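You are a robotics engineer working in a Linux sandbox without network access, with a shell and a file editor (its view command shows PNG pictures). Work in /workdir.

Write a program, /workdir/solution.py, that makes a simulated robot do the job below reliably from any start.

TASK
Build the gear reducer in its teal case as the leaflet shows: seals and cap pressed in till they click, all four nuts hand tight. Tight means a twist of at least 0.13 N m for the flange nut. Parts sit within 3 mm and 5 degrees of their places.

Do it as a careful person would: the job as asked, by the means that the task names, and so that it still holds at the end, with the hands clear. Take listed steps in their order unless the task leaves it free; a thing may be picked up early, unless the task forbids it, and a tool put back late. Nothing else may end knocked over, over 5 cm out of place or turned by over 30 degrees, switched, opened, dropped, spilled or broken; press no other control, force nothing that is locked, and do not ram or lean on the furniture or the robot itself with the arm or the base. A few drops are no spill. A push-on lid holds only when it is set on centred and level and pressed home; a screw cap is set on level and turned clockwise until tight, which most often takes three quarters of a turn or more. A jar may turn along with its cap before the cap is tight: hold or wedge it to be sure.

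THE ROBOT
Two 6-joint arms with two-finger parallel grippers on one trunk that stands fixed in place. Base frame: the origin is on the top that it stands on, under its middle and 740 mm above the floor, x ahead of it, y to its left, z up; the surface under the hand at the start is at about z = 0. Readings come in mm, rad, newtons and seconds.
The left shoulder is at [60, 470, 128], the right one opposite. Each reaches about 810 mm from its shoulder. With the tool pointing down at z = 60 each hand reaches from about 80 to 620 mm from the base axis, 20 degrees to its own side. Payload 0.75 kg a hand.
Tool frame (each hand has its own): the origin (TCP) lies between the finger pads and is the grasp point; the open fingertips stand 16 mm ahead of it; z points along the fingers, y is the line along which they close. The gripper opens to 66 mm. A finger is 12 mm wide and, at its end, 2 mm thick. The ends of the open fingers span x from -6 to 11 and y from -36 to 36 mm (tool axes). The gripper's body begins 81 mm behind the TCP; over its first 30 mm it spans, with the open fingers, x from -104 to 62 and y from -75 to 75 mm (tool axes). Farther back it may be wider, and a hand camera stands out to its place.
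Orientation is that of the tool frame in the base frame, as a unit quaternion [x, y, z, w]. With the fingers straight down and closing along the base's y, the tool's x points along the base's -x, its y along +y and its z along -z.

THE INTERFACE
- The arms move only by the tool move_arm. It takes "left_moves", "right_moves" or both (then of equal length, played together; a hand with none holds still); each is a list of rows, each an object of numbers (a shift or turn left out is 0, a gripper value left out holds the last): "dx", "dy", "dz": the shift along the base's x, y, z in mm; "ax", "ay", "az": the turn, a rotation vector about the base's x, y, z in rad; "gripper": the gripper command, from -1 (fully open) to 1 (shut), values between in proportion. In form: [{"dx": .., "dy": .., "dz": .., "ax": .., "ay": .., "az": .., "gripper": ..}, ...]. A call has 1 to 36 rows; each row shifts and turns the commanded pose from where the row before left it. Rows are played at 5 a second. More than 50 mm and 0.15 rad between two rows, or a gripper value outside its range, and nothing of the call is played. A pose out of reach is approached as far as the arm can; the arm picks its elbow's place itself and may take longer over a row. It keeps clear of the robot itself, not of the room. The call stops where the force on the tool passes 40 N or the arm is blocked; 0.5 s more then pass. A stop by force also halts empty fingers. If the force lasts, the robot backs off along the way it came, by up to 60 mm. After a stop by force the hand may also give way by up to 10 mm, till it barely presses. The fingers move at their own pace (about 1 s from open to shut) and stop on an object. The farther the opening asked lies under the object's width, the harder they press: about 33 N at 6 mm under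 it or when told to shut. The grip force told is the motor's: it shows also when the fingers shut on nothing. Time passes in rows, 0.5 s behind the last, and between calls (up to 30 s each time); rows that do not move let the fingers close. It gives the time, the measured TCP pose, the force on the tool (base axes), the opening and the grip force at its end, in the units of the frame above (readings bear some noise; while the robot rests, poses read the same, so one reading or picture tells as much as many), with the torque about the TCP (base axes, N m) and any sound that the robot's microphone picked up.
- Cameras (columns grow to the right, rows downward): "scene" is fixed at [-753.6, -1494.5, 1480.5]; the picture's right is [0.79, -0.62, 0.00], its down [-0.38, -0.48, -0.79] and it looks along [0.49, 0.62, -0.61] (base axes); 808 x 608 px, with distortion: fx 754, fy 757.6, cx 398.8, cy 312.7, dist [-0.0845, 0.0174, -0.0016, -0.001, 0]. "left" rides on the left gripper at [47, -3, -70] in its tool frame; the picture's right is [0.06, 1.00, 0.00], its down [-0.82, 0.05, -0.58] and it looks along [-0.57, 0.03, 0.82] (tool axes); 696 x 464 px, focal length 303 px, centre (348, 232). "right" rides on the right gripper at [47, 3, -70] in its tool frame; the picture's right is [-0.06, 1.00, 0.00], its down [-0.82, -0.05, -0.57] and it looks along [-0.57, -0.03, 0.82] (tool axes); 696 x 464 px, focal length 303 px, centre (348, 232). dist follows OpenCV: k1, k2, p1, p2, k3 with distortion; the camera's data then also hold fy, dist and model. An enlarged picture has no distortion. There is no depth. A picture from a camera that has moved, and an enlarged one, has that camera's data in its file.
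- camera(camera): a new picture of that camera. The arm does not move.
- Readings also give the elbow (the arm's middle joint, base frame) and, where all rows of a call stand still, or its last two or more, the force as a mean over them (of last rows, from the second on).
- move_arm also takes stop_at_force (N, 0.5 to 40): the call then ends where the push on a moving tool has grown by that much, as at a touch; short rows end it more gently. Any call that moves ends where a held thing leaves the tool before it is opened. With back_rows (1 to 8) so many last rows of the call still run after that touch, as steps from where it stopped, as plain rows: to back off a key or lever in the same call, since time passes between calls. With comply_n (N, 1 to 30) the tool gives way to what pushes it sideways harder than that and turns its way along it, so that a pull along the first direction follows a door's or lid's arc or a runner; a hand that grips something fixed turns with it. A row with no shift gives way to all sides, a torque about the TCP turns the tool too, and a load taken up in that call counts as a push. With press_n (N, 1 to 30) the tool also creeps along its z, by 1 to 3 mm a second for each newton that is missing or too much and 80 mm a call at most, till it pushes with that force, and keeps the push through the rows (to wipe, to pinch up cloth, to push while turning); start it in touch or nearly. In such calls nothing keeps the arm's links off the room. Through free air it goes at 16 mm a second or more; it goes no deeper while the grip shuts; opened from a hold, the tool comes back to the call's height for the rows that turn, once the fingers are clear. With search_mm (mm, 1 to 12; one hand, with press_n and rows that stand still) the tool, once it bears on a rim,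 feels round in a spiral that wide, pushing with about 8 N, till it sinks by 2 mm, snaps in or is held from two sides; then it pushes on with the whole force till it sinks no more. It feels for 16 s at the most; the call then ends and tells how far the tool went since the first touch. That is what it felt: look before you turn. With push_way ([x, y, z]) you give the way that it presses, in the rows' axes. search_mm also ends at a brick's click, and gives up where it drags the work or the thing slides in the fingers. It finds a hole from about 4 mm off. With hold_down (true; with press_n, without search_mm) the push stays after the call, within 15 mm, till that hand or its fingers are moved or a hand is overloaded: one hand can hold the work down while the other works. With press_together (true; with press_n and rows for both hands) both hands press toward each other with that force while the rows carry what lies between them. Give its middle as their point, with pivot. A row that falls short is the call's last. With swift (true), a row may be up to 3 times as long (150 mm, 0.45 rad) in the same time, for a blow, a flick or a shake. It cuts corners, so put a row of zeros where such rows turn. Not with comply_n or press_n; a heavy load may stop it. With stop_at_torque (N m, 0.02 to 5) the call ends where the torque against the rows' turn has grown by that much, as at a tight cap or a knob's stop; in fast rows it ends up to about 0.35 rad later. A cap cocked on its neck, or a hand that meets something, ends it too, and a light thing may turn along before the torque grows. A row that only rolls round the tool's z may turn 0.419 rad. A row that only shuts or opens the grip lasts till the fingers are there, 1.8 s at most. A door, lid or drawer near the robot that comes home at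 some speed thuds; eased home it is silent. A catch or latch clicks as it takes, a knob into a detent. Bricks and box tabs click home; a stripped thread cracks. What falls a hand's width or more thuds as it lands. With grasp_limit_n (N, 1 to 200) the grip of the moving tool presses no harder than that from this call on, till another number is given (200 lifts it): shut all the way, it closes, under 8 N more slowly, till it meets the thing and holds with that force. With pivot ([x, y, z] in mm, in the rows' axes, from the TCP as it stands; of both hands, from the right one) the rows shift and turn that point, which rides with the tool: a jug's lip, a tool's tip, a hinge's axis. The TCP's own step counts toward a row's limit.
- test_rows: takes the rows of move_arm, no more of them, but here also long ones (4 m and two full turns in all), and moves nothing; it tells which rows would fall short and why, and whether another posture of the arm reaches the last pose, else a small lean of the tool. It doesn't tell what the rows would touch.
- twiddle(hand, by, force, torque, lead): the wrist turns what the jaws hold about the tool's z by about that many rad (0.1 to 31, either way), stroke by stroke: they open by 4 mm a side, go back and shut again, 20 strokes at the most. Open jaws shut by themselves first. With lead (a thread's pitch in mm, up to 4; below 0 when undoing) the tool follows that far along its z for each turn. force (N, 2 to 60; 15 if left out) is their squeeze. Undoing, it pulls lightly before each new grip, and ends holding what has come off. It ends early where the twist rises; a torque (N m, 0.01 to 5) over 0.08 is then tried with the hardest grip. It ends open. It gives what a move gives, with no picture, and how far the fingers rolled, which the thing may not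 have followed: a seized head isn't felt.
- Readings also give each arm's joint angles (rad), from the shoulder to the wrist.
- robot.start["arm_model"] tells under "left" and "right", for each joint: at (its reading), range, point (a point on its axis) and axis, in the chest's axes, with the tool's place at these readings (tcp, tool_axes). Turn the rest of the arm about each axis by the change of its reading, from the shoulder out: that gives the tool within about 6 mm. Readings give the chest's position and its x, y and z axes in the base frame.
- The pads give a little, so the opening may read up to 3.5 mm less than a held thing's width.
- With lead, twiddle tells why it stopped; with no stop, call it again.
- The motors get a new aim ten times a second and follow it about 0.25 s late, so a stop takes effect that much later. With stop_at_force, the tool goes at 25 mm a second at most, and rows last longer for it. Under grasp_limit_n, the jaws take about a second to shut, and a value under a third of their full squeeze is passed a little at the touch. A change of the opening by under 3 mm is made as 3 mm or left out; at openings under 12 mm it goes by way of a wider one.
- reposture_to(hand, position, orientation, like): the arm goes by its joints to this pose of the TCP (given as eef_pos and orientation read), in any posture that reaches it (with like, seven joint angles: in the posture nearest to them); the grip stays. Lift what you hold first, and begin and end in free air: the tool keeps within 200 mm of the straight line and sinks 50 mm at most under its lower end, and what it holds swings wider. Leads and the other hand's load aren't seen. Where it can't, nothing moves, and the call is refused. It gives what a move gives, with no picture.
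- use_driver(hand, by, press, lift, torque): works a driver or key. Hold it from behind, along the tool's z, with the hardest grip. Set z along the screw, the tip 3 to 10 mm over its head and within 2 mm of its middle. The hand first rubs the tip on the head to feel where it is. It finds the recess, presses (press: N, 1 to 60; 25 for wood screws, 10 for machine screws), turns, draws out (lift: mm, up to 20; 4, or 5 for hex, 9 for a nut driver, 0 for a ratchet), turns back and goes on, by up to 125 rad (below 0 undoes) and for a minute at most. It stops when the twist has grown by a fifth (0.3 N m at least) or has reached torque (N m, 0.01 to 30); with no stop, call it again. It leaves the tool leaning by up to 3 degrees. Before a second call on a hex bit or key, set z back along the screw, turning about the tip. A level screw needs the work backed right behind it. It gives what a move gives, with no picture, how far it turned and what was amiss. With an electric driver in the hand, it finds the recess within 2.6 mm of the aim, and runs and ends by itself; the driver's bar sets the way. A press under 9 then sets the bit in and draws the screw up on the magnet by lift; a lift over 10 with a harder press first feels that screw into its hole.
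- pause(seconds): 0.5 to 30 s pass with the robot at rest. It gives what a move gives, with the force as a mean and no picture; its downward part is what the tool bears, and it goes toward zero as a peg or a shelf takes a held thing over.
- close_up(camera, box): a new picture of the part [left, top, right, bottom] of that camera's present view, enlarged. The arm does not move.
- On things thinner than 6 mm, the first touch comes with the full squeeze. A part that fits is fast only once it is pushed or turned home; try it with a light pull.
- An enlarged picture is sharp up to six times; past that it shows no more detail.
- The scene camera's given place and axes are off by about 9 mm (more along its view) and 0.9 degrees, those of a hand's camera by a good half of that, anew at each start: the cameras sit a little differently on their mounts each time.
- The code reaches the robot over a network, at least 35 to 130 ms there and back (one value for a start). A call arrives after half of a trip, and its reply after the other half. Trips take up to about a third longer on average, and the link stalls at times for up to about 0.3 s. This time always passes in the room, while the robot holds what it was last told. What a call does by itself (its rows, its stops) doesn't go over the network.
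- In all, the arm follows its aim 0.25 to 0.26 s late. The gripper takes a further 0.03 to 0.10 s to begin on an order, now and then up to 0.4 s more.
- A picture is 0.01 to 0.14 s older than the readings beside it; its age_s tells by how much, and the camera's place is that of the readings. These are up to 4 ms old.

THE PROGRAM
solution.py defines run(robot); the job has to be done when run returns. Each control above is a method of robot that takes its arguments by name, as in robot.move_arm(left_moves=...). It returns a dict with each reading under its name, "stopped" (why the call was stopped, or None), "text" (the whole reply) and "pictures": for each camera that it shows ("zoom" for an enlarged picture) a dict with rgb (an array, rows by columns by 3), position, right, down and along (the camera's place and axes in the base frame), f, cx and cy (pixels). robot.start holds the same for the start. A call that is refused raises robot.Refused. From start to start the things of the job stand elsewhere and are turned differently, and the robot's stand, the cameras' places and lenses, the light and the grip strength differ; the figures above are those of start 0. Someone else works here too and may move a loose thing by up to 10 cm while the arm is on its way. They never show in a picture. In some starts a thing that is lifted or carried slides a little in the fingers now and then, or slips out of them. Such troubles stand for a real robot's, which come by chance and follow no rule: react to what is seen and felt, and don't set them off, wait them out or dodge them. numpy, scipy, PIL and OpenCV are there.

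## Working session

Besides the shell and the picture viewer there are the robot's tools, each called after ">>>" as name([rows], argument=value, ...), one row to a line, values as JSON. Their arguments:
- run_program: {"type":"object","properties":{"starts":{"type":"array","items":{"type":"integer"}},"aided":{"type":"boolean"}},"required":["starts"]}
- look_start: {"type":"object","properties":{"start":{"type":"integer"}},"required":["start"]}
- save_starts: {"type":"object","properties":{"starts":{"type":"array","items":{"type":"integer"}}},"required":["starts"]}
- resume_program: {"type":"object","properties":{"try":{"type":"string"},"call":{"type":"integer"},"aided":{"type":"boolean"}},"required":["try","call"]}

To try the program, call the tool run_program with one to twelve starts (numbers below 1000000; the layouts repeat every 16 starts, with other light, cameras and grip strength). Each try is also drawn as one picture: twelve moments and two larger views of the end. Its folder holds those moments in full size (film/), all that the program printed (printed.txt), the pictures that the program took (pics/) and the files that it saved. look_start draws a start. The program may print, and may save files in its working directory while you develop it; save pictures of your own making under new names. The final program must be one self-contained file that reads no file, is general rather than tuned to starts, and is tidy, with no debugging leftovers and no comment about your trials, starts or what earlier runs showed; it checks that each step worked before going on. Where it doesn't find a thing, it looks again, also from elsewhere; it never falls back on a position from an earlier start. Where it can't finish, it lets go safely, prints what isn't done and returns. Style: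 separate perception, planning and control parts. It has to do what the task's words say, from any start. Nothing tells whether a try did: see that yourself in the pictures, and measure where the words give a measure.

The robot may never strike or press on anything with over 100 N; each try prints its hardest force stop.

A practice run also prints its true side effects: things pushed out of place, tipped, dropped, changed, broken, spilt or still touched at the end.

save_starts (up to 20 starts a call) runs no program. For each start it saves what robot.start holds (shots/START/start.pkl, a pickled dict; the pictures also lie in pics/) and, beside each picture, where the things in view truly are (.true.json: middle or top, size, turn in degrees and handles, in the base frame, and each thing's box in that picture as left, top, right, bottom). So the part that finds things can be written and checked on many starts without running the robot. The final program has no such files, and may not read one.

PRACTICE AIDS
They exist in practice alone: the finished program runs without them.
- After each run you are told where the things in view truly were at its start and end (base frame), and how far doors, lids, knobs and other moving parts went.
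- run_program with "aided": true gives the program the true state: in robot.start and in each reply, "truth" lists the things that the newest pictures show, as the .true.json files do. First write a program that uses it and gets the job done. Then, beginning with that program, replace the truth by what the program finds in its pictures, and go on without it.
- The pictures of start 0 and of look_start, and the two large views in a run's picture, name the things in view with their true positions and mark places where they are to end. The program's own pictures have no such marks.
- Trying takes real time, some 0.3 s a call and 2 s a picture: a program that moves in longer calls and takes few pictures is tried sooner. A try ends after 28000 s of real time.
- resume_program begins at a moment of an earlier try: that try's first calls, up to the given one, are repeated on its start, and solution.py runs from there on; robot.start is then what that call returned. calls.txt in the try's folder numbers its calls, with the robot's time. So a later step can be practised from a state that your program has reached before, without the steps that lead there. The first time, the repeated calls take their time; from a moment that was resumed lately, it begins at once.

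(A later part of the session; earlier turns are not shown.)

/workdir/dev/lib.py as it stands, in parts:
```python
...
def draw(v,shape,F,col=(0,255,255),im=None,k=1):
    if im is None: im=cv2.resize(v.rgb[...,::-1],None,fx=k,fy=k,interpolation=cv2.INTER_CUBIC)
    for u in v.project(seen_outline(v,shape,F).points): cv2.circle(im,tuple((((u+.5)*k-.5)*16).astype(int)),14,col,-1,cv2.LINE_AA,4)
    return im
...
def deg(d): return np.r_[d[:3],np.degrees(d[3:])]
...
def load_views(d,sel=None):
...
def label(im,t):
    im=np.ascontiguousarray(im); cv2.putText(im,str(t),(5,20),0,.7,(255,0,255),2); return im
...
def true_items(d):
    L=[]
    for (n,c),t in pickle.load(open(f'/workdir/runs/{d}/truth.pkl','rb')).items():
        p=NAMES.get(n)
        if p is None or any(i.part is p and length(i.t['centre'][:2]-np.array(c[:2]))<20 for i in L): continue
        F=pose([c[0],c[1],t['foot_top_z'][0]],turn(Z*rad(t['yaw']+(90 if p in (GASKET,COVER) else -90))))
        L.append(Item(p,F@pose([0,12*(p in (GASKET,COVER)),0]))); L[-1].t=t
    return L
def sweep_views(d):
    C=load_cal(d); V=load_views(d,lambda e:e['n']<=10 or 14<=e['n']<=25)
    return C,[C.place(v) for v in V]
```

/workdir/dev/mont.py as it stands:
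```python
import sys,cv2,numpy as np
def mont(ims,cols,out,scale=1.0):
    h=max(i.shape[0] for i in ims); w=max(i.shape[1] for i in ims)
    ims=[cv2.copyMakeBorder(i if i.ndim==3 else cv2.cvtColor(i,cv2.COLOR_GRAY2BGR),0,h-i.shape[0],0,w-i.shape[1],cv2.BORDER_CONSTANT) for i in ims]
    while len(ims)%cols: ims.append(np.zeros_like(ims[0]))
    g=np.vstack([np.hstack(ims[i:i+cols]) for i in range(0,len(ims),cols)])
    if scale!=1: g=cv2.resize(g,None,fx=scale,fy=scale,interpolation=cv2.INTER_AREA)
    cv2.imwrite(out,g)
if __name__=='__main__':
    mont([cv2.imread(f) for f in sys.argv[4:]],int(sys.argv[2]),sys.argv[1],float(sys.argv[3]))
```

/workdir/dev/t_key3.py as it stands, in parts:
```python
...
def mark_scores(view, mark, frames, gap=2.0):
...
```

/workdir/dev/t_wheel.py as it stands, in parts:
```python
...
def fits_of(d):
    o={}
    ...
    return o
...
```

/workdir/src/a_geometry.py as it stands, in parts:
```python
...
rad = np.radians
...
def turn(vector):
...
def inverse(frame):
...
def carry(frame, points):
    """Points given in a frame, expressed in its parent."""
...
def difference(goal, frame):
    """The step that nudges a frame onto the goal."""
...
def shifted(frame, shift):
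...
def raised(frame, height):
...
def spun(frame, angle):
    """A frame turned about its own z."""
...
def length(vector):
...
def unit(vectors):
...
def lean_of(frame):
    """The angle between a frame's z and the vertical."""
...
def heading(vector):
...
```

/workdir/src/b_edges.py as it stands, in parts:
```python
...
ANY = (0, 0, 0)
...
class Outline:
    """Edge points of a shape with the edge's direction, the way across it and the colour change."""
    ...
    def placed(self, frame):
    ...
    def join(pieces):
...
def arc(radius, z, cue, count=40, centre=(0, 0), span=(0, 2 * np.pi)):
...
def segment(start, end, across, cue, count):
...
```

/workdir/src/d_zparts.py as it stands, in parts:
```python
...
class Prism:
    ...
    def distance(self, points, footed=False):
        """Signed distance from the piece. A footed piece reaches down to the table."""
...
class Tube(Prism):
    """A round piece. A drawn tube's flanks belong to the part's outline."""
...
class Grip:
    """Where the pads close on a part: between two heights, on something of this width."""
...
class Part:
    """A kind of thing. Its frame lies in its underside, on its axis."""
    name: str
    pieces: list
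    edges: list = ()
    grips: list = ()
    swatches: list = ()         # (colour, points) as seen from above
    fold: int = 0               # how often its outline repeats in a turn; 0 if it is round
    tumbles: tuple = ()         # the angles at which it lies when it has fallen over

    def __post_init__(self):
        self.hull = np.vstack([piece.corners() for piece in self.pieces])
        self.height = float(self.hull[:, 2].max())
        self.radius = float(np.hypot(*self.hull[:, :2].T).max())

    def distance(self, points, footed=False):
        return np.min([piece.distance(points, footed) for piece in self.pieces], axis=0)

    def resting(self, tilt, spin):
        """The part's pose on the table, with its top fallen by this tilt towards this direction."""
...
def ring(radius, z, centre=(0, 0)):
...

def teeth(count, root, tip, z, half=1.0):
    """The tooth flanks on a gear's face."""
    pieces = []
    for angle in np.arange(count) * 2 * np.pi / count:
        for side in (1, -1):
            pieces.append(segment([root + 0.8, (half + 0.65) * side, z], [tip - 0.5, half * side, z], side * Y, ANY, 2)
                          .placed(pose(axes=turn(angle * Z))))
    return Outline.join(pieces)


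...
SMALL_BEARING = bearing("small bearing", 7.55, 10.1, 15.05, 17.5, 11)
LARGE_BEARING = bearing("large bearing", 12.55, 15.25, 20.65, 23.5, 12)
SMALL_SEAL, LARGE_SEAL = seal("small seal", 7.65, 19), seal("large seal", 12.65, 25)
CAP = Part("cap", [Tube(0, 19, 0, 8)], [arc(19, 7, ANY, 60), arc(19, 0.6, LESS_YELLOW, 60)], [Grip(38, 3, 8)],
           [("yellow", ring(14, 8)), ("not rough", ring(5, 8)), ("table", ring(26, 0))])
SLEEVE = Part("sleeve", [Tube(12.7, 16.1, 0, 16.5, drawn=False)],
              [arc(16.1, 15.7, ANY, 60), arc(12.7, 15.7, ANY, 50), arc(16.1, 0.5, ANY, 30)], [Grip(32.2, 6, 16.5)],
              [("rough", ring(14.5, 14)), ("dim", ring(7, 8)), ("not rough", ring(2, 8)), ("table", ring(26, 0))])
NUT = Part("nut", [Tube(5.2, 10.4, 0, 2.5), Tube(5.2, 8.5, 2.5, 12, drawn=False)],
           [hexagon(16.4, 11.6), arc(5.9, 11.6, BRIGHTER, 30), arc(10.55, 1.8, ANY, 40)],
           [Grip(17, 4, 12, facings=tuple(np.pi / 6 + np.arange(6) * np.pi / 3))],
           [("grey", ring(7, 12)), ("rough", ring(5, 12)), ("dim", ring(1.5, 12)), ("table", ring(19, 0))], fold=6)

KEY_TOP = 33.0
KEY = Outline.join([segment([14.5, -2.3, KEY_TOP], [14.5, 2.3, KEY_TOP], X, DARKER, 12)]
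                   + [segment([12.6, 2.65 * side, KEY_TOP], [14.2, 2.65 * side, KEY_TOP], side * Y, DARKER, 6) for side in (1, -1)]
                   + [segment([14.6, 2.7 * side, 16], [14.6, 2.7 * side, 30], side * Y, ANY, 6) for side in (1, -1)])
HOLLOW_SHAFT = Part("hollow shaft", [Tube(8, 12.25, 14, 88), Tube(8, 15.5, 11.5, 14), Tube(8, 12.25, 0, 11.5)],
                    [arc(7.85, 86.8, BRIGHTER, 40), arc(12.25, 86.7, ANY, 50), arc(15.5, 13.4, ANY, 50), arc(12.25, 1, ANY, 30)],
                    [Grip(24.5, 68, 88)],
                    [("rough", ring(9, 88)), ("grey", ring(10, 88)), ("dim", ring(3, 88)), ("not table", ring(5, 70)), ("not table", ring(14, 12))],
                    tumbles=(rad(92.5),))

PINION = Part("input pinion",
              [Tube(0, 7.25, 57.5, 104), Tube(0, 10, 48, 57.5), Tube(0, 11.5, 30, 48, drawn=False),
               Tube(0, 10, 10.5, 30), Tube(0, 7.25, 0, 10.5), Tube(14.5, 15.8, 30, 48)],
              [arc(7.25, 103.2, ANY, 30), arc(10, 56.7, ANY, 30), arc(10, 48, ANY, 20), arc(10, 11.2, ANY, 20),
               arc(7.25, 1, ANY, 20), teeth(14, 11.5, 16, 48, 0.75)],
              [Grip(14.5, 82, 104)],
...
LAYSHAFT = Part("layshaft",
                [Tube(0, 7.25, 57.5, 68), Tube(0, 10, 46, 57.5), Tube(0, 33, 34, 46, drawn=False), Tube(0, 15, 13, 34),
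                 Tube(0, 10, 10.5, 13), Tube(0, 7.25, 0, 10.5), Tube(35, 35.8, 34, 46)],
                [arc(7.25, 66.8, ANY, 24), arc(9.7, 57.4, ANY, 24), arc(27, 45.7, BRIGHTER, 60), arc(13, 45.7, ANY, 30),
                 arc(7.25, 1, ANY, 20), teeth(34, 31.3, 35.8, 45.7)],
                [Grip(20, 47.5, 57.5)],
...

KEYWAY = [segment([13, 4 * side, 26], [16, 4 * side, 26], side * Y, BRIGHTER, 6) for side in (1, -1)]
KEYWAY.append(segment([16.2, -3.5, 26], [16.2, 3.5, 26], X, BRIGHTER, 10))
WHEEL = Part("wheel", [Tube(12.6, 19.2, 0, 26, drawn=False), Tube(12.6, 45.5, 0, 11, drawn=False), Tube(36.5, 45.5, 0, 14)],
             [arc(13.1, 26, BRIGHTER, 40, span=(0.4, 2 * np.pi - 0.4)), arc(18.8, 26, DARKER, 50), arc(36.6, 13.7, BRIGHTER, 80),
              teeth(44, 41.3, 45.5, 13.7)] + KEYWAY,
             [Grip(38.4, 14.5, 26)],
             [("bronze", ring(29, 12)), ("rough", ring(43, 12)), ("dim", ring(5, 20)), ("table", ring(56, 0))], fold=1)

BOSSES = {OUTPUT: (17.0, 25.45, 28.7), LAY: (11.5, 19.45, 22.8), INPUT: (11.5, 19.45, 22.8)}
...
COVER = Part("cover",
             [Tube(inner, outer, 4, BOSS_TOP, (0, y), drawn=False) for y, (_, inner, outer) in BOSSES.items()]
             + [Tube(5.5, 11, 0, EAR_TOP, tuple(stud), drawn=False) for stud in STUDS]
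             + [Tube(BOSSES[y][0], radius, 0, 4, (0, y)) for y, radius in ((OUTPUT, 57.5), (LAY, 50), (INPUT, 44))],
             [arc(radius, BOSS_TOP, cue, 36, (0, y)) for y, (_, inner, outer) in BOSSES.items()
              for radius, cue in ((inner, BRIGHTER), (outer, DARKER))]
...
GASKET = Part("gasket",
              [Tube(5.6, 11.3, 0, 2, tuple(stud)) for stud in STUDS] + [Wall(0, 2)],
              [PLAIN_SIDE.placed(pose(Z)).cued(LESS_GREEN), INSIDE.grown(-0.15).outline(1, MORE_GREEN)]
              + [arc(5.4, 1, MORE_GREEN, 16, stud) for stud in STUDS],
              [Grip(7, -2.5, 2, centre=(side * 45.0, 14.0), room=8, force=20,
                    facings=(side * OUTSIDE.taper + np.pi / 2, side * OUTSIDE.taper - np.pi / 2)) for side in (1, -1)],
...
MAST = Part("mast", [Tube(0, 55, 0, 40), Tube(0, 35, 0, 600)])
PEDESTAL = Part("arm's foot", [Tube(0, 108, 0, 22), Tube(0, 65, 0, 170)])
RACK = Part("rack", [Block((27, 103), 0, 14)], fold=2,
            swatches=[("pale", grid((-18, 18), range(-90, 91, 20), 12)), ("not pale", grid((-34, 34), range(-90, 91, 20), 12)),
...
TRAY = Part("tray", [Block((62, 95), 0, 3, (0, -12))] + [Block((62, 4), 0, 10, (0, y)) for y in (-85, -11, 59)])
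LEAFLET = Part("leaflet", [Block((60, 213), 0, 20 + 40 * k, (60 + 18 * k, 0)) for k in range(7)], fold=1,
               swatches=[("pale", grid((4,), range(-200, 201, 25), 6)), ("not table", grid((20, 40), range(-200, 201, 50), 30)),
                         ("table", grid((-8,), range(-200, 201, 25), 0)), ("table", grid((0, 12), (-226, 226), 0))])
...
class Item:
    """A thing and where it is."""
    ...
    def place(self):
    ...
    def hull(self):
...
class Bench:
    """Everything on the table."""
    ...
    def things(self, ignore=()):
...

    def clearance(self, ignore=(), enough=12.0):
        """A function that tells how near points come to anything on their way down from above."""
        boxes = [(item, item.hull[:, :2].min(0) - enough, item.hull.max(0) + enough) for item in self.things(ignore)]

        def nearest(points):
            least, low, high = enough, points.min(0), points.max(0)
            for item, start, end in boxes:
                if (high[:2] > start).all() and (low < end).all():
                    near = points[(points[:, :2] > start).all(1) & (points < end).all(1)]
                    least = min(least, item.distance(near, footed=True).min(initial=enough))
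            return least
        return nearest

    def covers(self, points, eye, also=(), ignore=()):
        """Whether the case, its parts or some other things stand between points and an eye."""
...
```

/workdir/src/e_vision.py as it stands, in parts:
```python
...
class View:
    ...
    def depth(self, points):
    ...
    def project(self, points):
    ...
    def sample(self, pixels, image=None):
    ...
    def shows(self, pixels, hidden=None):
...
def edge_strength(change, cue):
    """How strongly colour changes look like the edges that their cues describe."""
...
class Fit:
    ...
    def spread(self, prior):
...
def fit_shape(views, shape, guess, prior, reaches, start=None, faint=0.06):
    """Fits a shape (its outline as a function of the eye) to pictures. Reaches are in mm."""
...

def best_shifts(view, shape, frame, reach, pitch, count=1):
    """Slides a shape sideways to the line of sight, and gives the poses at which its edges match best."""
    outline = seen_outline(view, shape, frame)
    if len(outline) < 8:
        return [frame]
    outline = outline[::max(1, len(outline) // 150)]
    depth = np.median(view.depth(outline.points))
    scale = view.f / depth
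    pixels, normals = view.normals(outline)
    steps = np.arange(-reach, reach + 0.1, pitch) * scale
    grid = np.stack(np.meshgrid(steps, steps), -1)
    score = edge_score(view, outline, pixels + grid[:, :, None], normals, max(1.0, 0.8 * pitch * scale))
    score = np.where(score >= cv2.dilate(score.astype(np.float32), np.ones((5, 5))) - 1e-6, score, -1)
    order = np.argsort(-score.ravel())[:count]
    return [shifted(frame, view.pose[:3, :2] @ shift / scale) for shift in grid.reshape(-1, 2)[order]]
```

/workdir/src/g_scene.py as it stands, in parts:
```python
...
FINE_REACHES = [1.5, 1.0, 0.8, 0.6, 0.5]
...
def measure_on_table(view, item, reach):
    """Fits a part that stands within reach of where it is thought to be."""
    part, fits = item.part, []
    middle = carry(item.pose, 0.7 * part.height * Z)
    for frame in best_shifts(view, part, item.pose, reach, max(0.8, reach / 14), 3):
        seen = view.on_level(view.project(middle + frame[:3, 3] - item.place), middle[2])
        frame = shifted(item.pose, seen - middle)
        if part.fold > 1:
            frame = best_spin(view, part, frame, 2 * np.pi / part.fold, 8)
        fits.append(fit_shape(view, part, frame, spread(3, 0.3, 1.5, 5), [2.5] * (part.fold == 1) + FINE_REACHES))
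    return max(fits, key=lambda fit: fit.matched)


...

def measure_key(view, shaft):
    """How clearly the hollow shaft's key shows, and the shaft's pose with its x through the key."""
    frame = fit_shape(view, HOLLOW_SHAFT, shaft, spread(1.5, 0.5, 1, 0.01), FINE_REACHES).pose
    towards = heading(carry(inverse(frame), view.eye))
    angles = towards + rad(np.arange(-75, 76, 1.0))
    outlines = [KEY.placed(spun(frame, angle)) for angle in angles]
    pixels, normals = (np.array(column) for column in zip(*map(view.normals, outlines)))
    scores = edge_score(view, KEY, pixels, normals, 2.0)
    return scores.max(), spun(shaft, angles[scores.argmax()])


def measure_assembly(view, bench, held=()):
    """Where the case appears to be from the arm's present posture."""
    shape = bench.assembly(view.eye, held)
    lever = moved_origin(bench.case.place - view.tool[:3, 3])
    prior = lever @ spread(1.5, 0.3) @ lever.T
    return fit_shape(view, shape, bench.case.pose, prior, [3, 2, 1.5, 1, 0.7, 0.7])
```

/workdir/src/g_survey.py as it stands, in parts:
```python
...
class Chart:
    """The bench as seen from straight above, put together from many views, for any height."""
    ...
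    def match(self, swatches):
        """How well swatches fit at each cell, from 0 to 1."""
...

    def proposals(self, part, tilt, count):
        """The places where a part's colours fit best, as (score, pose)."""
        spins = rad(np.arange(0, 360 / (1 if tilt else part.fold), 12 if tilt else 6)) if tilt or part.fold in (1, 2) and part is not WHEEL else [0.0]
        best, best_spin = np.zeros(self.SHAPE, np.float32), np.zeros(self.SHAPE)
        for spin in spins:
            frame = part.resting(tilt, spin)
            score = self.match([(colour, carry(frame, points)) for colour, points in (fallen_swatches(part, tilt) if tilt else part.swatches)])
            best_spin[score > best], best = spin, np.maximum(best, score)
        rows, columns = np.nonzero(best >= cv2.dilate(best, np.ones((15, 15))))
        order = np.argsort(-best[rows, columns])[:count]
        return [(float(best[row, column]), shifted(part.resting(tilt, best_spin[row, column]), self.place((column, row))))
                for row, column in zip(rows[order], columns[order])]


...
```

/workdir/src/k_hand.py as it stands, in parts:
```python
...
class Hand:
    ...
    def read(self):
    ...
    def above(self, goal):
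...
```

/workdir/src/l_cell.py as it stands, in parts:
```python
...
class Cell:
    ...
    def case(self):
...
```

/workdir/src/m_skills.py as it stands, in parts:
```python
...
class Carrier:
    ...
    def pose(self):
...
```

```bash
cd /workdir; python - <<'E'
import re
p='src/d_zparts.py'; s=open(p).read()
s=s.replace('''    tumbles: tuple = ()         # the angles at which it lies when it has fallen over
''','''    mark: Outline = None        # the edges that tell its turn
    tumbles: tuple = ()         # the angles at which it lies when it has fallen over
''')
s=s.replace('''def teeth(count, root, tip, z, half=1.0):
    """The tooth flanks on a gear's face."""
    pieces = []
    for angle in np.arange(count) * 2 * np.pi / count:
        for side in (1, -1):
            pieces.append(segment([root + 0.8, (half + 0.65) * side, z], [tip - 0.5, half * side, z], side * Y, ANY, 2)
''','''def teeth(count, root, tip, z):
    """The tooth flanks on a gear's face, with a gap on the x axis."""
    pieces = []
    for angle in (np.arange(count) + 0.5) * 2 * np.pi / count:
        for side in (1, -1):
            pieces.append(segment([root + 0.8, 1.6 * side, z], [tip - 0.5, 0.7 * side, z], side * Y, ANY, 2)
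''')
a=s.index('KEY_TOP = 33.0'); b=s.index('HOLLOW_SHAFT = Part')
s=s[:a]+'''KEY = Outline.join([segment([14.5, -2.2, 33], [14.5, 2.2, 33], X, ANY, 8)]
                   + [segment([12.5, 2.65 * side, 33], [14.2, 2.65 * side, 33], side * Y, ANY, 8) for side in (1, -1)]
                   + [segment([14.55, 2.65 * side, 18], [14.55, 2.65 * side, 31], side * Y, ANY, 8) for side in (1, -1)])
'''+s[b:]
s=s.replace("tumbles=(rad(92.5),))","mark=KEY, tumbles=(rad(92.5),))")
s=s.replace("teeth(14, 11.5, 16, 48, 0.75)","teeth(14, 11.5, 16, 48)")
a=s.index('KEYWAY = [segment'); b=s.index('WHEEL = Part')
s=s[:a]+'''KEYWAY = Outline.join([segment([16.2, -3.3, 26], [16.2, 3.3, 26], X, ANY, 10)]
                      + [segment([13, 3.9 * side, 26], [15.8, 3.9 * side, 26], side * Y, ANY, 6) for side in (1, -1)])
'''+s[b:]
s=s.replace("teeth(44, 41.3, 45.5, 13.7)] + KEYWAY,","teeth(44, 40.7, 45.3, 13.7)],")
s=s.replace('''("table", ring(56, 0))], fold=1)''','''("table", ring(56, 0))],
             fold=44, mark=KEYWAY)''')
open(p,'w').write(s)

p='src/e_vision.py'; s=open(p).read()
s=s.replace('''def best_shifts(''','''def mark_scores(view, mark, frames):
    """How sharply all the edges of a small mark show, for each of its possible poses."""
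    gap = float(np.clip(0.3 * view.f / view.depth(frames[0][:3, 3]), 1, 2))
    pixels, normals = (np.array(column) for column in zip(*(view.normals(mark.placed(frame)) for frame in frames)))
    sharp = cv2.GaussianBlur(view.cues, (0, 0), 0.5 * gap) - cv2.GaussianBlur(view.cues, (0, 0), 3 * gap)
    change = view.sample(pixels + gap * normals, sharp) - view.sample(pixels - gap * normals, sharp)
    strength = np.minimum(edge_strength(change, mark.cue), 0.5) * view.shows(pixels)
    return np.exp(np.log(strength + 0.01).mean(-1))


def best_shifts(''')
open(p,'w').write(s)

p='src/g_scene.py'; s=open(p).read()
a=s.index('def measure_key'); b=s.index('def measure_assembly')
s=s[:a]+'''def measure_key(view, shaft):
    """How clearly the hollow shaft's key shows, and the shaft's pose with its x through the key."""
    frame = fit_shape(view, HOLLOW_SHAFT, shaft, spread(1.5, 0.5, 1, 0.01), FINE_REACHES).pose
    angles = heading(carry(inverse(frame), view.eye)) + rad(np.arange(-52, 52.1, 0.5))
    scores = mark_scores(view, KEY, [spun(frame, angle) for angle in angles])
    return scores.max(), spun(shaft, angles[scores.argmax()])


def measure_keyway(view, wheel):
    """How clearly the wheel's keyway shows, and the wheel's pose turned tooth by tooth until its x lies in it."""
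    frames = [spun(wheel, tooth * 2 * np.pi / WHEEL.fold) for tooth in range(WHEEL.fold)]
    scores = mark_scores(view, KEYWAY, frames)
    return scores.max() / np.sort(scores)[-4], frames[scores.argmax()]


'''+s[b:]
open(p,'w').write(s)
E
cat > dev/t_wheel2.py <<'E'
exec(open('/workdir/dev/t_wheel.py').read().split("if __name__")[0])
for d in ('020_start9','020_start7','020_start0','019_start2'):
    F=fits_of(d)
    for v in load_views(d,lambda e:(e['n'],'wheel') in F):
        P=F[v.e['n'],'wheel'][4]; old=F[v.e['n'],'wheel'][3]
        f=fit_shape(v,WHEEL,P,spread(2,2,2,3),FINE_REACHES); r,G=measure_keyway(v,f.pose)
        print(d,v.e['n'],'old %.2f new %.2f'%(old,f.share),deg(difference(f.pose,P)),'keyway %.2f'%r,round(np.degrees(difference(G,f.pose)[5])))
for d in sorted(glob.glob('/workdir/runs/028*')):
    d=d.split('/')[-1]; C,V=sweep_views(d); w=[i for i in true_items(d) if i.part is WHEEL][0]
    V=sorted([v for v in V if v.shows(v.project(carry(w.pose,ring(40,14)))).mean()>.8],key=lambda v:unit(w.place-v.eye)[2])[:3]; o=[]
    for v in V:
        f=measure_on_table(v,Item(WHEEL,pose(w.place)),12); r,G=measure_keyway(v,f.pose); o.append('%.2f r%.2f e%d'%(f.share,r,np.degrees(difference(G,w.pose)[5])))
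    print(d,o)
E
python dev/t_wheel2.py
```

```text
020_start9 72 old 0.52 new 0.66 [-0.06  0.19  0.36  0.17  0.06 -0.15] keyway 1.81 0
020_start9 73 old 0.50 new 0.60 [ 0.04  0.31  0.7   0.29 -0.3  -0.1 ] keyway 2.04 0
020_start9 74 old 0.44 new 0.61 [-0.03  0.05  0.31  0.27  0.56  0.09] keyway 1.14 0
020_start9 75 old 0.54 new 0.63 [-0.06  0.06 -0.33  0.34  0.77 -0.06] keyway 2.84 0
020_start9 77 old 0.51 new 0.65 [-0.1   0.07 -0.41  0.3   0.8  -0.02] keyway 1.97 0
020_start9 79 old 0.49 new 0.63 [-0.37  0.23 -0.79  0.66  2.26  0.09] keyway 2.22 0
020_start9 80 old 0.50 new 0.52 [-0.05 -0.01  0.02  0.17  0.32  0.12] keyway 2.80 0
020_start9 81 old 0.49 new 0.60 [ 0.09  0.05  0.28 -0.04 -0.46 -0.04] keyway 2.39 0
020_start9 82 old 0.44 new 0.49 [-0.02 -0.   -0.11 -0.06  0.33 -0.17] keyway 3.64 0
020_start7 72 old 0.52 new 0.57 [-0.    0.06  0.19  0.09 -0.01 -0.1 ] keyway 1.69 0
020_start7 73 old 0.44 new 0.63 [0.18 0.04 0.11 0.15 0.09 0.06] keyway 1.58 0
020_start7 74 old 0.46 new 0.47 [ 0.11  0.08 -0.03  0.01 -0.53  0.18] keyway 1.28 -155
020_start7 75 old 0.44 new 0.42 [-0.05 -0.05 -0.03 -0.13  0.57 -0.87] keyway 1.83 0
020_start7 77 old 0.44 new 0.42 [0.16 0.34 0.15 0.14 0.05 0.07] keyway 2.90 0
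020_start7 79 old 0.49 new 0.44 [ 0.02  0.02  0.03 -0.02 -0.08 -0.31] keyway 1.71 0
020_start7 80 old 0.50 new 0.43 [ 0.04  0.02 -0.01  0.16 -0.16  0.53] keyway 2.27 0
020_start7 81 old 0.51 new 0.43 [ 0.02 -0.02 -0.01  0.05 -0.12  0.39] keyway 1.36 0
020_start7 82 old 0.50 new 0.41 [ 0.05  0.04  0.01  0.17 -0.17  0.29] keyway 1.46 0
020_start7 83 old 0.49 new 0.43 [ 0.06  0.13 -0.12  0.5  -0.14  0.16] keyway 1.84 0
020_start7 84 old 0.50 new 0.44 [ 0.01  0.03  0.07 -0.04 -0.04 -0.07] keyway 1.46 0
020_start7 85 old 0.51 new 0.41 [-0.01 -0.02 -0.01  0.21 -0.    0.19] keyway 1.50 0
020_start7 86 old 0.44 new 0.43 [ 0.08 -0.08  0.02  0.01 -0.05 -0.02] keyway 1.41 0
020_start7 87 old 0.48 new 0.44 [-0.03  0.01  0.04  0.06  0.04 -0.03] keyway 1.42 0
028_start16 ['0.93 r4.52 e0', '0.74 r3.70 e0', '0.61 r1.47 e0']
028_start17 ['0.58 r1.51 e-8']
028_start18 ['0.73 r3.74 e-1']
028_start19 ['0.59 r2.53 e0', '0.80 r2.02 e0']
028_start20 ['0.65 r3.82 e0', '0.82 r1.35 e0']
028_start21 []
028_start22 ['0.61 r1.11 e179']
028_start23 ['0.71 r4.18 e0', '0.67 r3.85 e0', '0.72 r1.15 e24']
028_start24 ['0.67 r1.97 e0', '0.76 r2.83 e0']
028_start26 ['0.88 r4.20 e0']
028_start27 ['0.68 r2.10 e0', '0.66 r1.63 e-7']
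028_start28 ['0.66 r3.63 e0', '0.60 r1.46 e0', '0.70 r1.14 e-7']
```

```bash
cd /workdir; cat > dev/t_wheel3.py <<'E'
exec(open('/workdir/dev/t_wheel.py').read().split("if __name__")[0])
ims=[]
for d,ns in (('020_start9',(73,74)),('020_start7',(74,75))):
    F=fits_of(d)
    for v in load_views(d,lambda e:e['n'] in ns):
        P=F[v.e['n'],'wheel'][4]
        f=fit_shape(v,WHEEL,P,spread(2,2,2,3),FINE_REACHES)
        im=draw(v,WHEEL,f.pose); draw(v,lambda e:KEYWAY,f.pose,(255,0,255),im); ims.append(im)
mont(ims,2,'/workdir/pics/a.png',1)
E
rm -f pics/a.png; python dev/t_wheel3.py
```

```text
(no output)
```

View /workdir/pics/a.png

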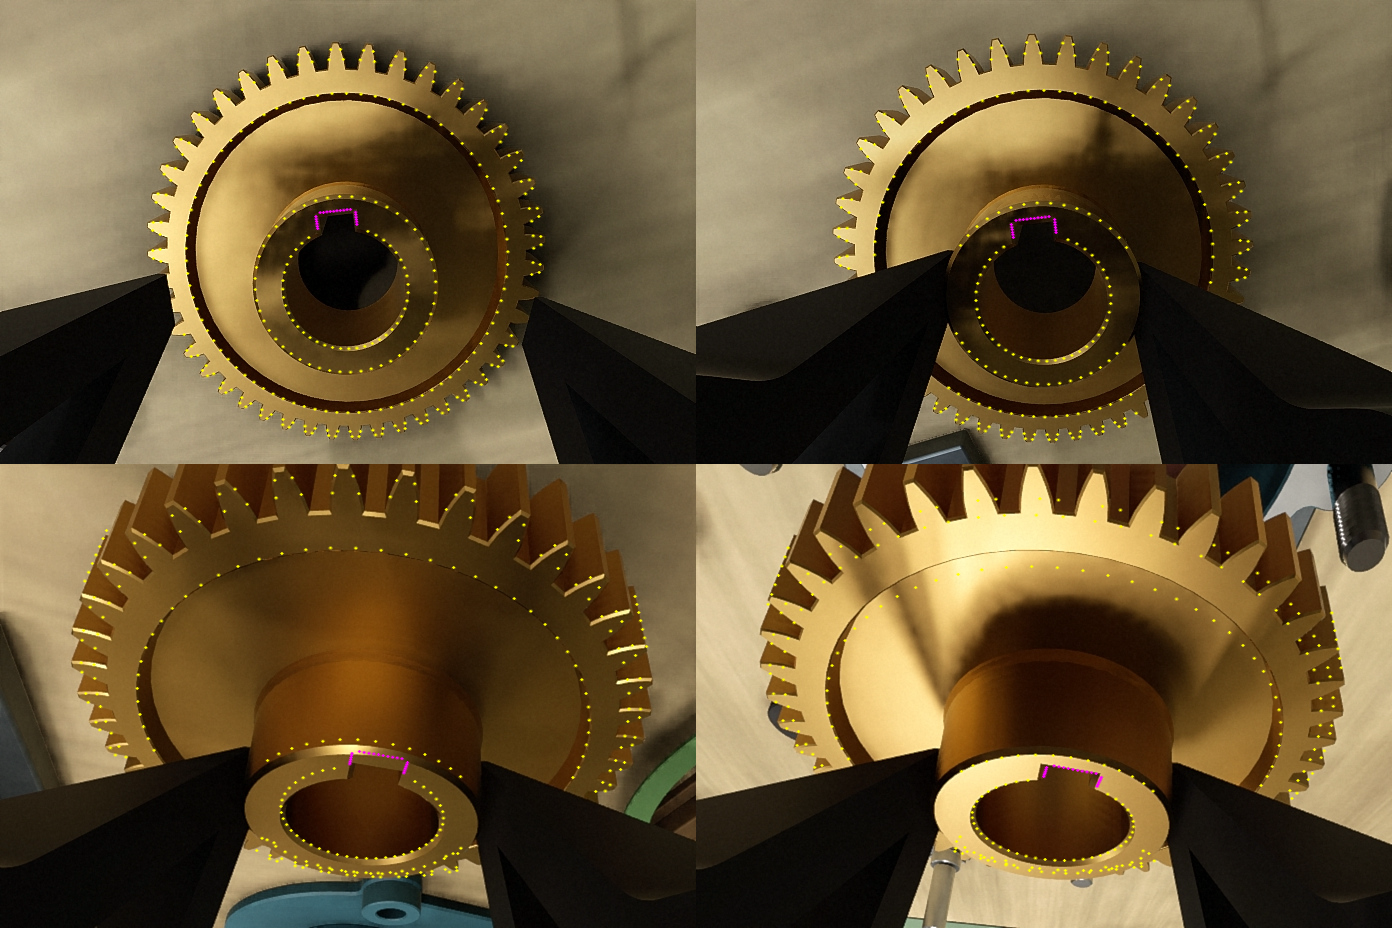

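```bash
cd /workdir; cat > dev/t_wheel4.py <<'E'
exec(open('/workdir/dev/t_wheel.py').read().split("if __name__")[0])
data=[]
for d,ns in (('020_start9',(72,73,74,75,79)),('020_start7',(72,73,74,75,77,79))):
    F=fits_of(d)
    for v in load_views(d,lambda e:e['n'] in ns): data.append([v,F[v.e['n'],'wheel'][4]])
def tt(count,r0,h0,r1,h1,z):
    return Outline.join([segment([r0,h0*s,z],[r1,h1*s,z],s*Y,ANY,2).placed(pose(axes=turn(a*Z))) for a in (np.arange(count)+.5)*2*np.pi/count for s in (1,-1)])
def make(p):
    return Part('w',WHEEL.pieces,[arc(p[0],26,ANY,40,span=(.4,2*np.pi-.4)),arc(p[1],26,ANY,50),arc(p[2],p[3],ANY,80),tt(44,41.5,p[4],44.5,p[5],p[3]),arc(p[6],p[3],ANY,44)])
def score(p,keep=False):
    W=make(p); o=[]
    for e in data:
        f=fit_shape(e[0],W,e[1],spread(3,3,3,3),[1.5,1,.6,.5] if keep else [.8,.5,.4]); o.append(f.share)
        if keep: e[1]=f.pose
    return np.array(o)
p=np.array([13.1,18.6,36.5,14,1.5,.75,40.6]); print(score(p,1))
for step in (.3,.15,.08):
    best=score(p,1).mean()
    for i in range(7):
        for s in (1,-1):
            while True:
                q=p.copy(); q[i]+=s*step*(0.5 if i in(4,5) else 1); sc=score(q).mean()
                if sc>best: p,best=q,sc
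                else: break
    print(p,score(p,1))
E
python dev/t_wheel4.py
```

```text
[0.68 0.54 0.63 0.54 0.54 0.53 0.58 0.47 0.39 0.49 0.41]
[13.1  18.6  36.2  12.8   1.5   0.75 40.9 ] [0.68 0.65 0.74 0.73 0.77 0.56 0.5  0.57 0.3  0.67 0.57]
[13.1  19.05 36.2  12.8   1.65  0.75 41.05] [0.75 0.68 0.73 0.81 0.79 0.72 0.68 0.63 0.57 0.67 0.61]
[13.1  19.05 36.12 12.8   1.61  0.75 40.97] [0.73 0.72 0.73 0.79 0.78 0.74 0.71 0.66 0.61 0.65 0.61]
```

```bash
cd /workdir; sed -i 's/^p=np.array.*/p=np.array([13.1,19.05,36.2,12.0,1.62,.75,41.1]); print(score(p,1))/; s/for step in (.3,.15,.08)/for step in (.2,.1,.1)/' dev/t_wheel4.py; python dev/t_wheel4.py
```

```text
[0.95 0.86 0.79 0.76 0.77 0.52 0.54 0.58 0.52 0.82 0.62]
[13.1  18.85 36.2  12.    1.62  0.75 41.1 ] [0.91 0.87 0.76 0.81 0.76 0.42 0.51 0.59 0.5  0.82 0.66]
[13.3  18.85 36.2  12.    1.62  0.75 41.1 ] [0.83 0.85 0.76 0.8  0.85 0.46 0.51 0.65 0.46 0.83 0.64]
[13.1  18.95 36.2  12.    1.62  0.75 41.1 ] [0.91 0.9  0.76 0.76 0.77 0.46 0.56 0.56 0.53 0.82 0.66]
```

```bash
cd /workdir; python - <<'E'
p='src/d_zparts.py'; s=open(p).read()
a=s.index('WHEEL = Part'); b=s.index('             [Grip(38.4')
s=s[:a]+'''WHEEL = Part("wheel", [Tube(12.6, 19.2, 0, 26, drawn=False), Tube(12.6, 45.5, 0, 9, drawn=False), Tube(36.2, 45.5, 0, 12)],
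             [arc(13.1, 26, ANY, 40, span=(0.4, 2 * np.pi - 0.4)), arc(18.9, 26, ANY, 50), arc(36.2, 12, ANY, 80),
              arc(41.1, 12, ANY, 44, span=(-np.pi / 44, 87 * np.pi / 44)), teeth(44, 40.7, 45, 12)],
'''+s[b:]
open(p,'w').write(s)
E
sed -i 's/f=fit_shape(v,WHEEL,P,spread(2,2,2,3),FINE_REACHES); r,G/f=measure_in_hand(v,WHEEL,P) if v.opening<45 else measure_on_table(v,Item(WHEEL,P),3); r,G/' dev/t_wheel2.py; python dev/t_wheel2.py
```

```text
020_start9 72 old 0.52 new 0.74 [-0.2   0.05  2.39 -0.24 -0.05 -0.24] keyway 2.25 0
020_start9 73 old 0.50 new 0.58 [ 0.32  0.23  1.45  0.05  0.02 -0.02] keyway 1.94 0
020_start9 74 old 0.44 new 0.72 [-0.34  0.05  2.68  0.23  0.11  0.25] keyway 1.36 0
020_start9 75 old 0.54 new 0.69 [ 0.18  0.07  2.11  0.15  1.09 -0.05] keyway 4.09 0
020_start9 77 old 0.51 new 0.68 [ 0.26 -0.04  2.09  0.36  0.84 -0.09] keyway 5.78 0
020_start9 79 old 0.49 new 0.66 [-0.04  0.2   1.7   0.67  2.38  0.03] keyway 6.61 0
020_start9 80 old 0.50 new 0.61 [ 0.6  -0.11  1.92 -0.34 -0.94  0.11] keyway 1.75 0
020_start9 81 old 0.49 new 0.71 [ 0.48 -0.03  2.73  0.06 -0.15  0.09] keyway 3.22 0
020_start9 82 old 0.44 new 0.59 [ 0.35 -0.1   2.16 -0.25  0.21 -0.05] keyway 4.68 0
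020_start7 72 old 0.52 new 0.61 [ 0.43  0.17  1.53  0.03 -0.09 -0.1 ] keyway 3.24 0
020_start7 73 old 0.44 new 0.62 [ 0.27  0.18  1.74  0.12 -0.06  0.02] keyway 3.67 0
020_start7 74 old 0.46 new 0.69 [-1.23 -0.22  2.04 -0.34  1.52  0.1 ] keyway 2.17 0
020_start7 75 old 0.44 new 0.71 [-0.11  1.07  1.82 -1.7   0.45  1.19] keyway 5.70 0
020_start7 77 old 0.44 new 0.80 [ 0.04  1.82  0.91  0.72 -0.12  0.61] keyway 2.32 0
020_start7 79 old 0.49 new 0.67 [-0.16  1.51  0.47  0.61  0.07 -0.06] keyway 1.73 0
020_start7 80 old 0.50 new 0.66 [ 0.01  1.52  0.55  0.44  0.05 -0.27] keyway 1.88 0
020_start7 81 old 0.51 new 0.64 [ 0.1   1.38  0.52  0.23  0.11 -0.33] keyway 1.49 0
020_start7 82 old 0.50 new 0.68 [-0.1   1.36  0.56  0.07  0.1  -0.33] keyway 1.67 0
020_start7 83 old 0.49 new 0.66 [-0.01  1.47  0.58  0.06  0.16 -0.41] keyway 1.82 0
020_start7 84 old 0.50 new 0.65 [ 0.13  1.3   0.52  0.12  0.09 -0.25] keyway 1.44 0
020_start7 85 old 0.51 new 0.64 [-0.14  1.42  0.5   0.29  0.17 -0.42] keyway 1.43 0
020_start7 86 old 0.44 new 0.65 [ 0.06  1.46  0.53  0.16  0.08 -0.26] keyway 1.37 0
020_start7 87 old 0.48 new 0.57 [-0.07  0.81  0.54 -0.7   0.47 -0.15] keyway 1.32 0
028_start16 ['0.77 r5.06 e0', '0.61 r3.17 e0', '0.65 r3.48 e0']
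028_start17 ['0.73 r1.70 e0']
028_start18 ['0.73 r4.13 e-1']
028_start19 ['0.57 r1.67 e0', '0.69 r2.35 e0']
028_start20 ['0.64 r3.41 e1', '0.66 r1.90 e0']
028_start21 []
028_start22 ['0.57 r1.11 e179']
028_start23 ['0.69 r5.05 e0', '0.65 r3.75 e0', '0.55 r1.48 e0']
028_start24 ['0.66 r4.33 e-1', '0.68 r2.82 e0']
028_start26 ['0.79 r4.12 e0']
028_start27 ['0.74 r4.14 e0', '0.59 r1.70 e8']
028_start28 ['0.59 r2.48 e0', '0.62 r3.39 e0', '0.65 r2.29 e5']
```

```bash
cd /workdir; python - <<'E'
p='src/g_survey.py'; s=open(p).read()
a=s.index('    def proposals(')
s=s[:a]+'''    def proposals(self, part, tilt, count=25):
        """The places where a part's colours fit best, as (score, pose)."""
        swatches = fallen_swatches(part) if tilt else part.swatches
        spins = np.arange(0, 360, 12) if tilt else np.arange(0, 360 / part.fold, 6) if part.fold in (1, 2) else [0]
        best, best_spin = np.zeros(self.SHAPE, np.float32), np.zeros(self.SHAPE)
        for spin in rad(spins):
            score = self.match([(colour, carry(part.resting(tilt, spin), points)) for colour, points in swatches])
            best_spin[score > best], best = spin, np.maximum(best, score)
        rows, columns = np.nonzero((best >= cv2.dilate(best, np.ones((15, 15)))) & (best > 0.5))
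        order = np.argsort(-best[rows, columns])[:count]
        return [(float(best[row, column]), shifted(part.resting(tilt, best_spin[row, column]), self.place((column, row))))
                for row, column in zip(rows[order], columns[order])]


def fallen_swatches(part):
    """A shaft that lies on its side covers the table along its axis and leaves it bare beside it."""
    heights = np.linspace(4, part.height - 4, 12)
    radii = [max(tube.outer for tube in part.pieces if tube.low - 3 <= z <= tube.high + 3) for z in heights]
    sides = np.array([[0, side * radius, z] for z, radius in zip(heights, radii) for side in (1, -1)])
    return [("not table", np.vstack([heights[:, None] * Z, sides * (1, 0.7, 1)])), ("rough", sides * (1, 0.9, 1)),
            ("table", np.vstack([sides + 11 * np.sign(sides) * Y, [-14 * Z, (part.height + 14) * Z]]))]


def clearest_views(views, bench, item):
    """The views that show most of a thing, and from nearest above."""
    def worth(view):
        points = item.hull[::3]
        shown = view.shows(view.project(points)) & ~bench.covers(points, view.eye)
        return shown.mean() ** 3 * view.f / length(item.place - view.eye) * unit(view.eye - item.place)[2] ** 2

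    ranked = sorted(((worth(view), index) for index, view in enumerate(views)), reverse=True)
    return [views[index] for value, index in ranked[:3] if value > 0.4 * ranked[0][0] > 0]


def confirm(views, bench, item):
    """Fits a thing's edges where it is thought to be. Gives how well they agree and its pose."""
    fits = [measure_on_table(view, item, 6) for view in clearest_views(views, bench, item)]
    if not fits:
        return 0.0, item.pose
    return np.mean([fit.share for fit in fits]), max(fits, key=lambda fit: fit.matched).pose


def candidates(chart, bench, part, count):
    """The likeliest free places of a part, as (belief, item)."""
    found = []
    for tilt in (0, *part.tumbles):
        items = [(score, Item(part, raised(frame, bench.ground(part, frame)))) for score, frame in chart.proposals(part, tilt)]
        for score, item in [(score, item) for score, item in items if bench.has_room_for(item)][:count + 2]:
            share, item.pose = confirm(chart.views, bench, item)
            item.why = (score, share)
            found.append((score * np.sqrt(share), item))
    return sorted(found, key=lambda candidate: -candidate[0])
'''
open(p,'w').write(s)

p='src/d_zparts.py'; s=open(p).read()
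s=s.replace('''    def clearance(self''','''    def ground(self, part, frame):
        """The height of what a part rests on at this place."""
        if part is GASKET:
            return TRAY.height
        in_rack = any(item.part is RACK and item.distance(frame[:3, 3]) < -8 for item in self.fixtures)
        return RACK_FLOOR if in_rack and part.tumbles and lean_of(frame) < rad(20) else 0.0

    def has_room_for(self, item):
        """Whether a part could stand there without being inside something else."""
        points = np.vstack([item.hull, carry(item.pose, np.linspace(0, item.part.height, 5)[:, None] * Z)])
        bearers = (TRAY,) if item.part is GASKET else (RACK,) if item.place[2] > 0 and item.upright else ()
        for other in self.things([item]):
            if other.part not in bearers and length(other.place - item.place) < other.part.radius + item.part.radius + 110:
                if min(other.distance(points).min(), item.distance(other.hull).min()) < -2.5:
                    return False
        return True

    def clearance(self''')
s=s.replace('''RACK = Part("rack"''','''RACK_FLOOR = 4.0
RACK = Part("rack"''')
open(p,'w').write(s)

p='src/g_scene.py'; s=open(p).read()
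s=s.replace("[2.5] * (part.fold == 1) + FINE_REACHES))","[2.5] * (part.fold == 1 or not item.upright) + FINE_REACHES))")
s=s.replace("middle = carry(item.pose, 0.7 * part.height * Z)","middle = carry(item.pose, 0.6 * part.height * Z)")
open(p,'w').write(s)
E
cat > dev/t_surv.py <<'E'
exec(open('/workdir/dev/lib.py').read())
COUNT={LARGE_BEARING:2,SMALL_BEARING:4,NUT:4}
ORDER=[COVER,GASKET,WHEEL,CAP,LARGE_BEARING,SMALL_BEARING,LARGE_SEAL,SMALL_SEAL,LAYSHAFT,HOLLOW_SHAFT,PINION,SLEEVE,NUT]
for s in sys.argv[1:]:
    d='028_start'+s; C,V=sweep_views(d); I=true_items(d); t0=time.time(); ch=Chart(V); print('==',s)
    B=Bench(C.case(),[],[Item(MAST, pose([-10, 0, 0])), Item(PEDESTAL, pose([60, 470, 0])), Item(PEDESTAL, pose([60, -470, 0]))])
    for p in (RACK,LEAFLET):
        sc,F=ch.proposals(p,0)[0]; B.fixtures.append(Item(p,F)); print(p.name,round(sc,2),F[:2,3]-C.case()[:2,3],np.degrees(heading(F[:3,0])))
    for p in ORDER:
        n=COUNT.get(p,1); o=[]; k=0
        for b,it in candidates(ch,B,p,n):
            if not B.has_room_for(it): continue
            c=carry(it.pose,p.height/2*Z)[:2]; near=min(I,key=lambda i:length(i.place[:2]-c)); e=length(near.place[:2]-c)
            o.append('%s%.2f/%.2f%s'%('' if it.upright else 'T',*it.why,'*%d'%e if near.part is p and e<25 else '(%s)'%(near.part.name[:7] if e<25 else '%d,%d'%(*c,))))
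            if k<n:
                B.loose.append(it); k+=1
                if p is GASKET: B.fixtures.append(Item(TRAY,raised(it.pose,-10)))
        print('%-13s'%p.name,' '.join(o[:n]),'|',' '.join(o[n:n+2]))
    print(round(time.time()-t0,1))
E
(python dev/t_surv.py 19 22 > /tmp/a.txt &  python dev/t_surv.py 27 28 > /tmp/b.txt; wait); cat /tmp/a.txt /tmp/b.txt
```

```text
== 19
rack 1.0 [  89.49 -275.33] 0.0
leaflet 0.99 [155.49  -1.33] 0.0
cover         0.99/0.78*2 | 0.61/0.07(527,309)
gasket        1.00/0.46*3 | 1.00/0.45*3 0.73/0.15*20
wheel         0.88/0.66*2 | 0.57/0.21(649,433) 0.57/0.12(651,383)
cap           0.99/0.93*1 | 0.66/0.00(595,460) 0.65/0.00(671,-475)
large bearing 0.98/0.87*1 0.99/0.83*1 | 0.67/0.12(21,-261) 0.65/0.00(662,-463)
small bearing 0.99/0.95*0 0.99/0.93*0 0.99/0.86*1 0.85/0.90*2 | 0.70/0.29(large b) 0.71/0.26(large b)
large seal    0.96/0.96*1 | 0.66/0.00(600,453) 0.66/0.00(677,-471)
small seal    0.99/0.91*1 | 0.69/0.40(large s) 0.68/0.00(601,461)
layshaft      T0.82/0.58*2 | 0.59/0.27(620,376) 0.58/0.00(647,-507)
hollow shaft  0.91/0.76*1 | T0.77/0.34(304,-624) T0.77/0.34(239,-623)
input pinion  0.93/0.69*1 | 0.80/0.31(552,-63) 0.81/0.21(small b)
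sleeve        0.96/0.81*1 | 0.92/0.43(small b) 0.94/0.40(small b)
nut           0.96/0.93(451,-234) 0.97/0.63*2 0.96/0.64*2 0.97/0.62*1 | 0.67/0.47(layshaf)
19.9
== 22
rack 1.0 [  86.12 -276.53] 0.0
leaflet 0.89 [150.12 -12.53] 0.0
cover         0.92/0.79*5 | 0.72/0.11(429,313)
gasket        1.00/0.55*2 | 0.73/0.17*18 0.59/0.17(301,336)
wheel         0.96/0.62*7 | 0.56/0.00(670,-508) 0.56/0.00(0,209)
cap           0.99/0.78*7 | 0.63/0.01(664,324) 0.65/0.00(703,-330)
large bearing 0.99/0.97*8 0.99/0.93*8 | 0.69/0.24(small b) 0.65/0.07(432,-622)
small bearing 0.99/0.96*8 0.98/0.89*9 0.98/0.85*9 0.84/0.97*5 | 0.70/0.31(large b) 0.70/0.26(large b)
large seal    0.95/0.93*6 | 0.65/0.01(658,316) 0.65/0.00(697,-456)
small seal    0.93/0.91*8 | 0.71/0.39(input p) 0.71/0.39(sleeve)
layshaft      0.95/0.81*7 | 0.62/0.29(624,389) 0.62/0.20(599,430)
hollow shaft  0.93/0.80*8 | T0.80/0.36(595,-618) T0.78/0.36(494,-619)
input pinion  0.80/0.21*19 | T0.74/0.17(379,-617) T0.73/0.16(212,-616)
sleeve        0.90/0.77*9 | 0.87/0.41(small b) 0.81/0.40(small b)
nut           0.97/0.81(172,76) 0.96/0.81(118,74) 0.95/0.81(240,63) 0.94/0.79(314,174) | 0.76/0.44(input p) 0.72/0.30(567,-348)
18.9
== 27
rack 1.0 [  90.   -276.33] 0.0
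leaflet 0.99 [154.    -4.33] 0.0
cover         0.99/0.81*6 | 
gasket        1.00/0.65*7 | 0.73/0.16*20 0.60/0.24(254,334)
wheel         0.96/0.70*5 | 0.57/0.07(642,428) 0.57/0.00(663,-522)
cap           1.00/0.77*3 | 0.65/0.00(603,451) 0.64/0.00(653,-458)
large bearing 0.98/0.95*3 0.98/0.92*2 | 0.66/0.01(592,448) 0.64/0.00(652,-376)
small bearing 1.00/0.99*2 0.99/0.90*3 0.99/0.89*5 0.99/0.89*3 | 0.70/0.30(large b) 0.71/0.29(large b)
large seal    0.99/0.92*2 | 0.67/0.02(599,446) 0.66/0.00(661,-455)
small seal    0.99/0.85*2 | 0.70/0.36(large s) 0.67/0.01(605,453)
layshaft      0.95/0.71*2 | 0.58/0.08(623,371) 0.60/0.00(622,-494)
hollow shaft  T0.77/0.34(323,-624) | T0.77/0.34(334,-623) T0.77/0.33(294,-624)
input pinion  0.82/0.34(536,66) | 0.80/0.26(539,47) 0.80/0.25(547,-64)
sleeve        0.95/0.72*5 | 0.87/0.45(small b) 0.94/0.38(small b)
nut           0.94/0.82(217,-6) 0.95/0.79*3 0.94/0.80*3 0.81/0.73(518,-34) | 0.69/0.35(input p) 0.68/0.35(hollow )
19.6
== 28
rack 0.92 [  89.88 -274.3 ] 0.0
leaflet 0.98 [153.88 -14.3 ] 0.0
cover         0.99/0.80*2 | 0.83/0.19(476,237)
gasket        1.00/0.56*1 | 0.60/0.17(262,332) 0.55/0.10(724,369)
wheel         0.95/0.62*3 | 0.56/0.30(660,405) 0.57/0.00(638,-558)
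cap           0.99/0.75*3 | 0.66/0.00(619,479) 0.65/0.00(627,360)
large bearing 0.99/0.97*6 0.98/0.97*5 | 0.65/0.16(small b) 0.64/0.02(611,472)
small bearing 0.99/0.99*3 0.99/0.97*3 0.99/0.93*5 0.98/0.92*5 | 0.69/0.31(large b) 0.69/0.30(large b)
large seal    0.98/0.95*4 | 0.67/0.04(623,474) 0.65/0.00(627,366)
small seal    0.99/0.96*6 | 0.70/0.37(large s) 0.68/0.11(623,482)
layshaft      T0.68/0.65(670,-331) | 0.60/0.25(646,321) 0.60/0.00(608,-529)
hollow shaft  0.84/0.87*4 | T0.77/0.37(227,-627) T0.77/0.35(557,-624)
input pinion  0.76/0.30(557,-167) | 0.77/0.24(550,58) T0.73/0.20(140,-620)
sleeve        0.95/0.73*4 | 0.86/0.40(small b) 0.88/0.38(small b)
nut           0.96/0.83(223,-174) 0.94/0.83(273,-273) 0.96/0.80*5 0.92/0.80*5 | 0.65/0.30(26,-52)
19.7
```

```bash
cd /workdir; cat > dev/t_crop.py <<'E'
exec(open('/workdir/dev/lib.py').read())
ims=[]
for a in sys.argv[1:]:
    s,pn=a.split(':'); d=s if '_' in s else '028_start'+s; C,V=sweep_views(d); I=true_items(d); B=Bench(C.case(),[],[])
    it=[i for i in I if i.part is globals()[pn]][0]; print(a,it.t,C.case()[:2,3])
    vs=clearest_views(V,B,it)
    for k in range(3):
        if k>=len(vs): ims.append(np.zeros((300,300,3),np.uint8)); continue
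        v=vs[k]; c=v.project(carry(it.pose,it.part.height/3*Z))
        im=cv2.getRectSubPix(np.ascontiguousarray(v.rgb[...,::-1]),(240,240),tuple(map(float,c))); ims.append(label(cv2.resize(im,(300,300)),f"{a} {v.e['n']}"))
mont(ims,3,'/workdir/pics/a.png',1)
E
rm -f pics/a.png; python dev/t_crop.py 22:PINION 27:PINION 27:HOLLOW_SHAFT 28:LAYSHAFT 28:PINION
```

```text
22:PINION {'name': 'input pinion shaft', 'centre': [581.0, -266.0, 15.0], 'size': [32.0, 31.0, 104.0], 'yaw': -90.0, 'tilt': 98, 'foot_top_z': [-8.0, 37.0]} [365.88  -7.47]
27:PINION {'name': 'input pinion shaft', 'centre': [420.0, -249.0, 52.0], 'size': [32.0, 31.0, 104.0], 'yaw': -61.0, 'tilt': 0, 'foot_top_z': [0.0, 104.0]} [406.    -9.67]
27:HOLLOW_SHAFT {'name': 'hollow output shaft', 'centre': [637.0, -304.0, 44.0], 'size': [31.0, 31.0, 88.0], 'yaw': -59.0, 'tilt': 0, 'foot_top_z': [0.0, 88.0]} [406.    -9.67]
28:LAYSHAFT {'name': 'layshaft gear', 'centre': [500.0, -368.0, 38.0], 'size': [72.0, 72.0, 68.0], 'yaw': -90.0, 'tilt': 0, 'foot_top_z': [4.0, 73.0]} [414.12 -11.7 ]
28:PINION {'name': 'input pinion shaft', 'centre': [635.0, -329.0, 52.0], 'size': [32.0, 31.0, 104.0], 'yaw': -12.0, 'tilt': 0, 'foot_top_z': [0.0, 104.0]} [414.12 -11.7 ]
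```

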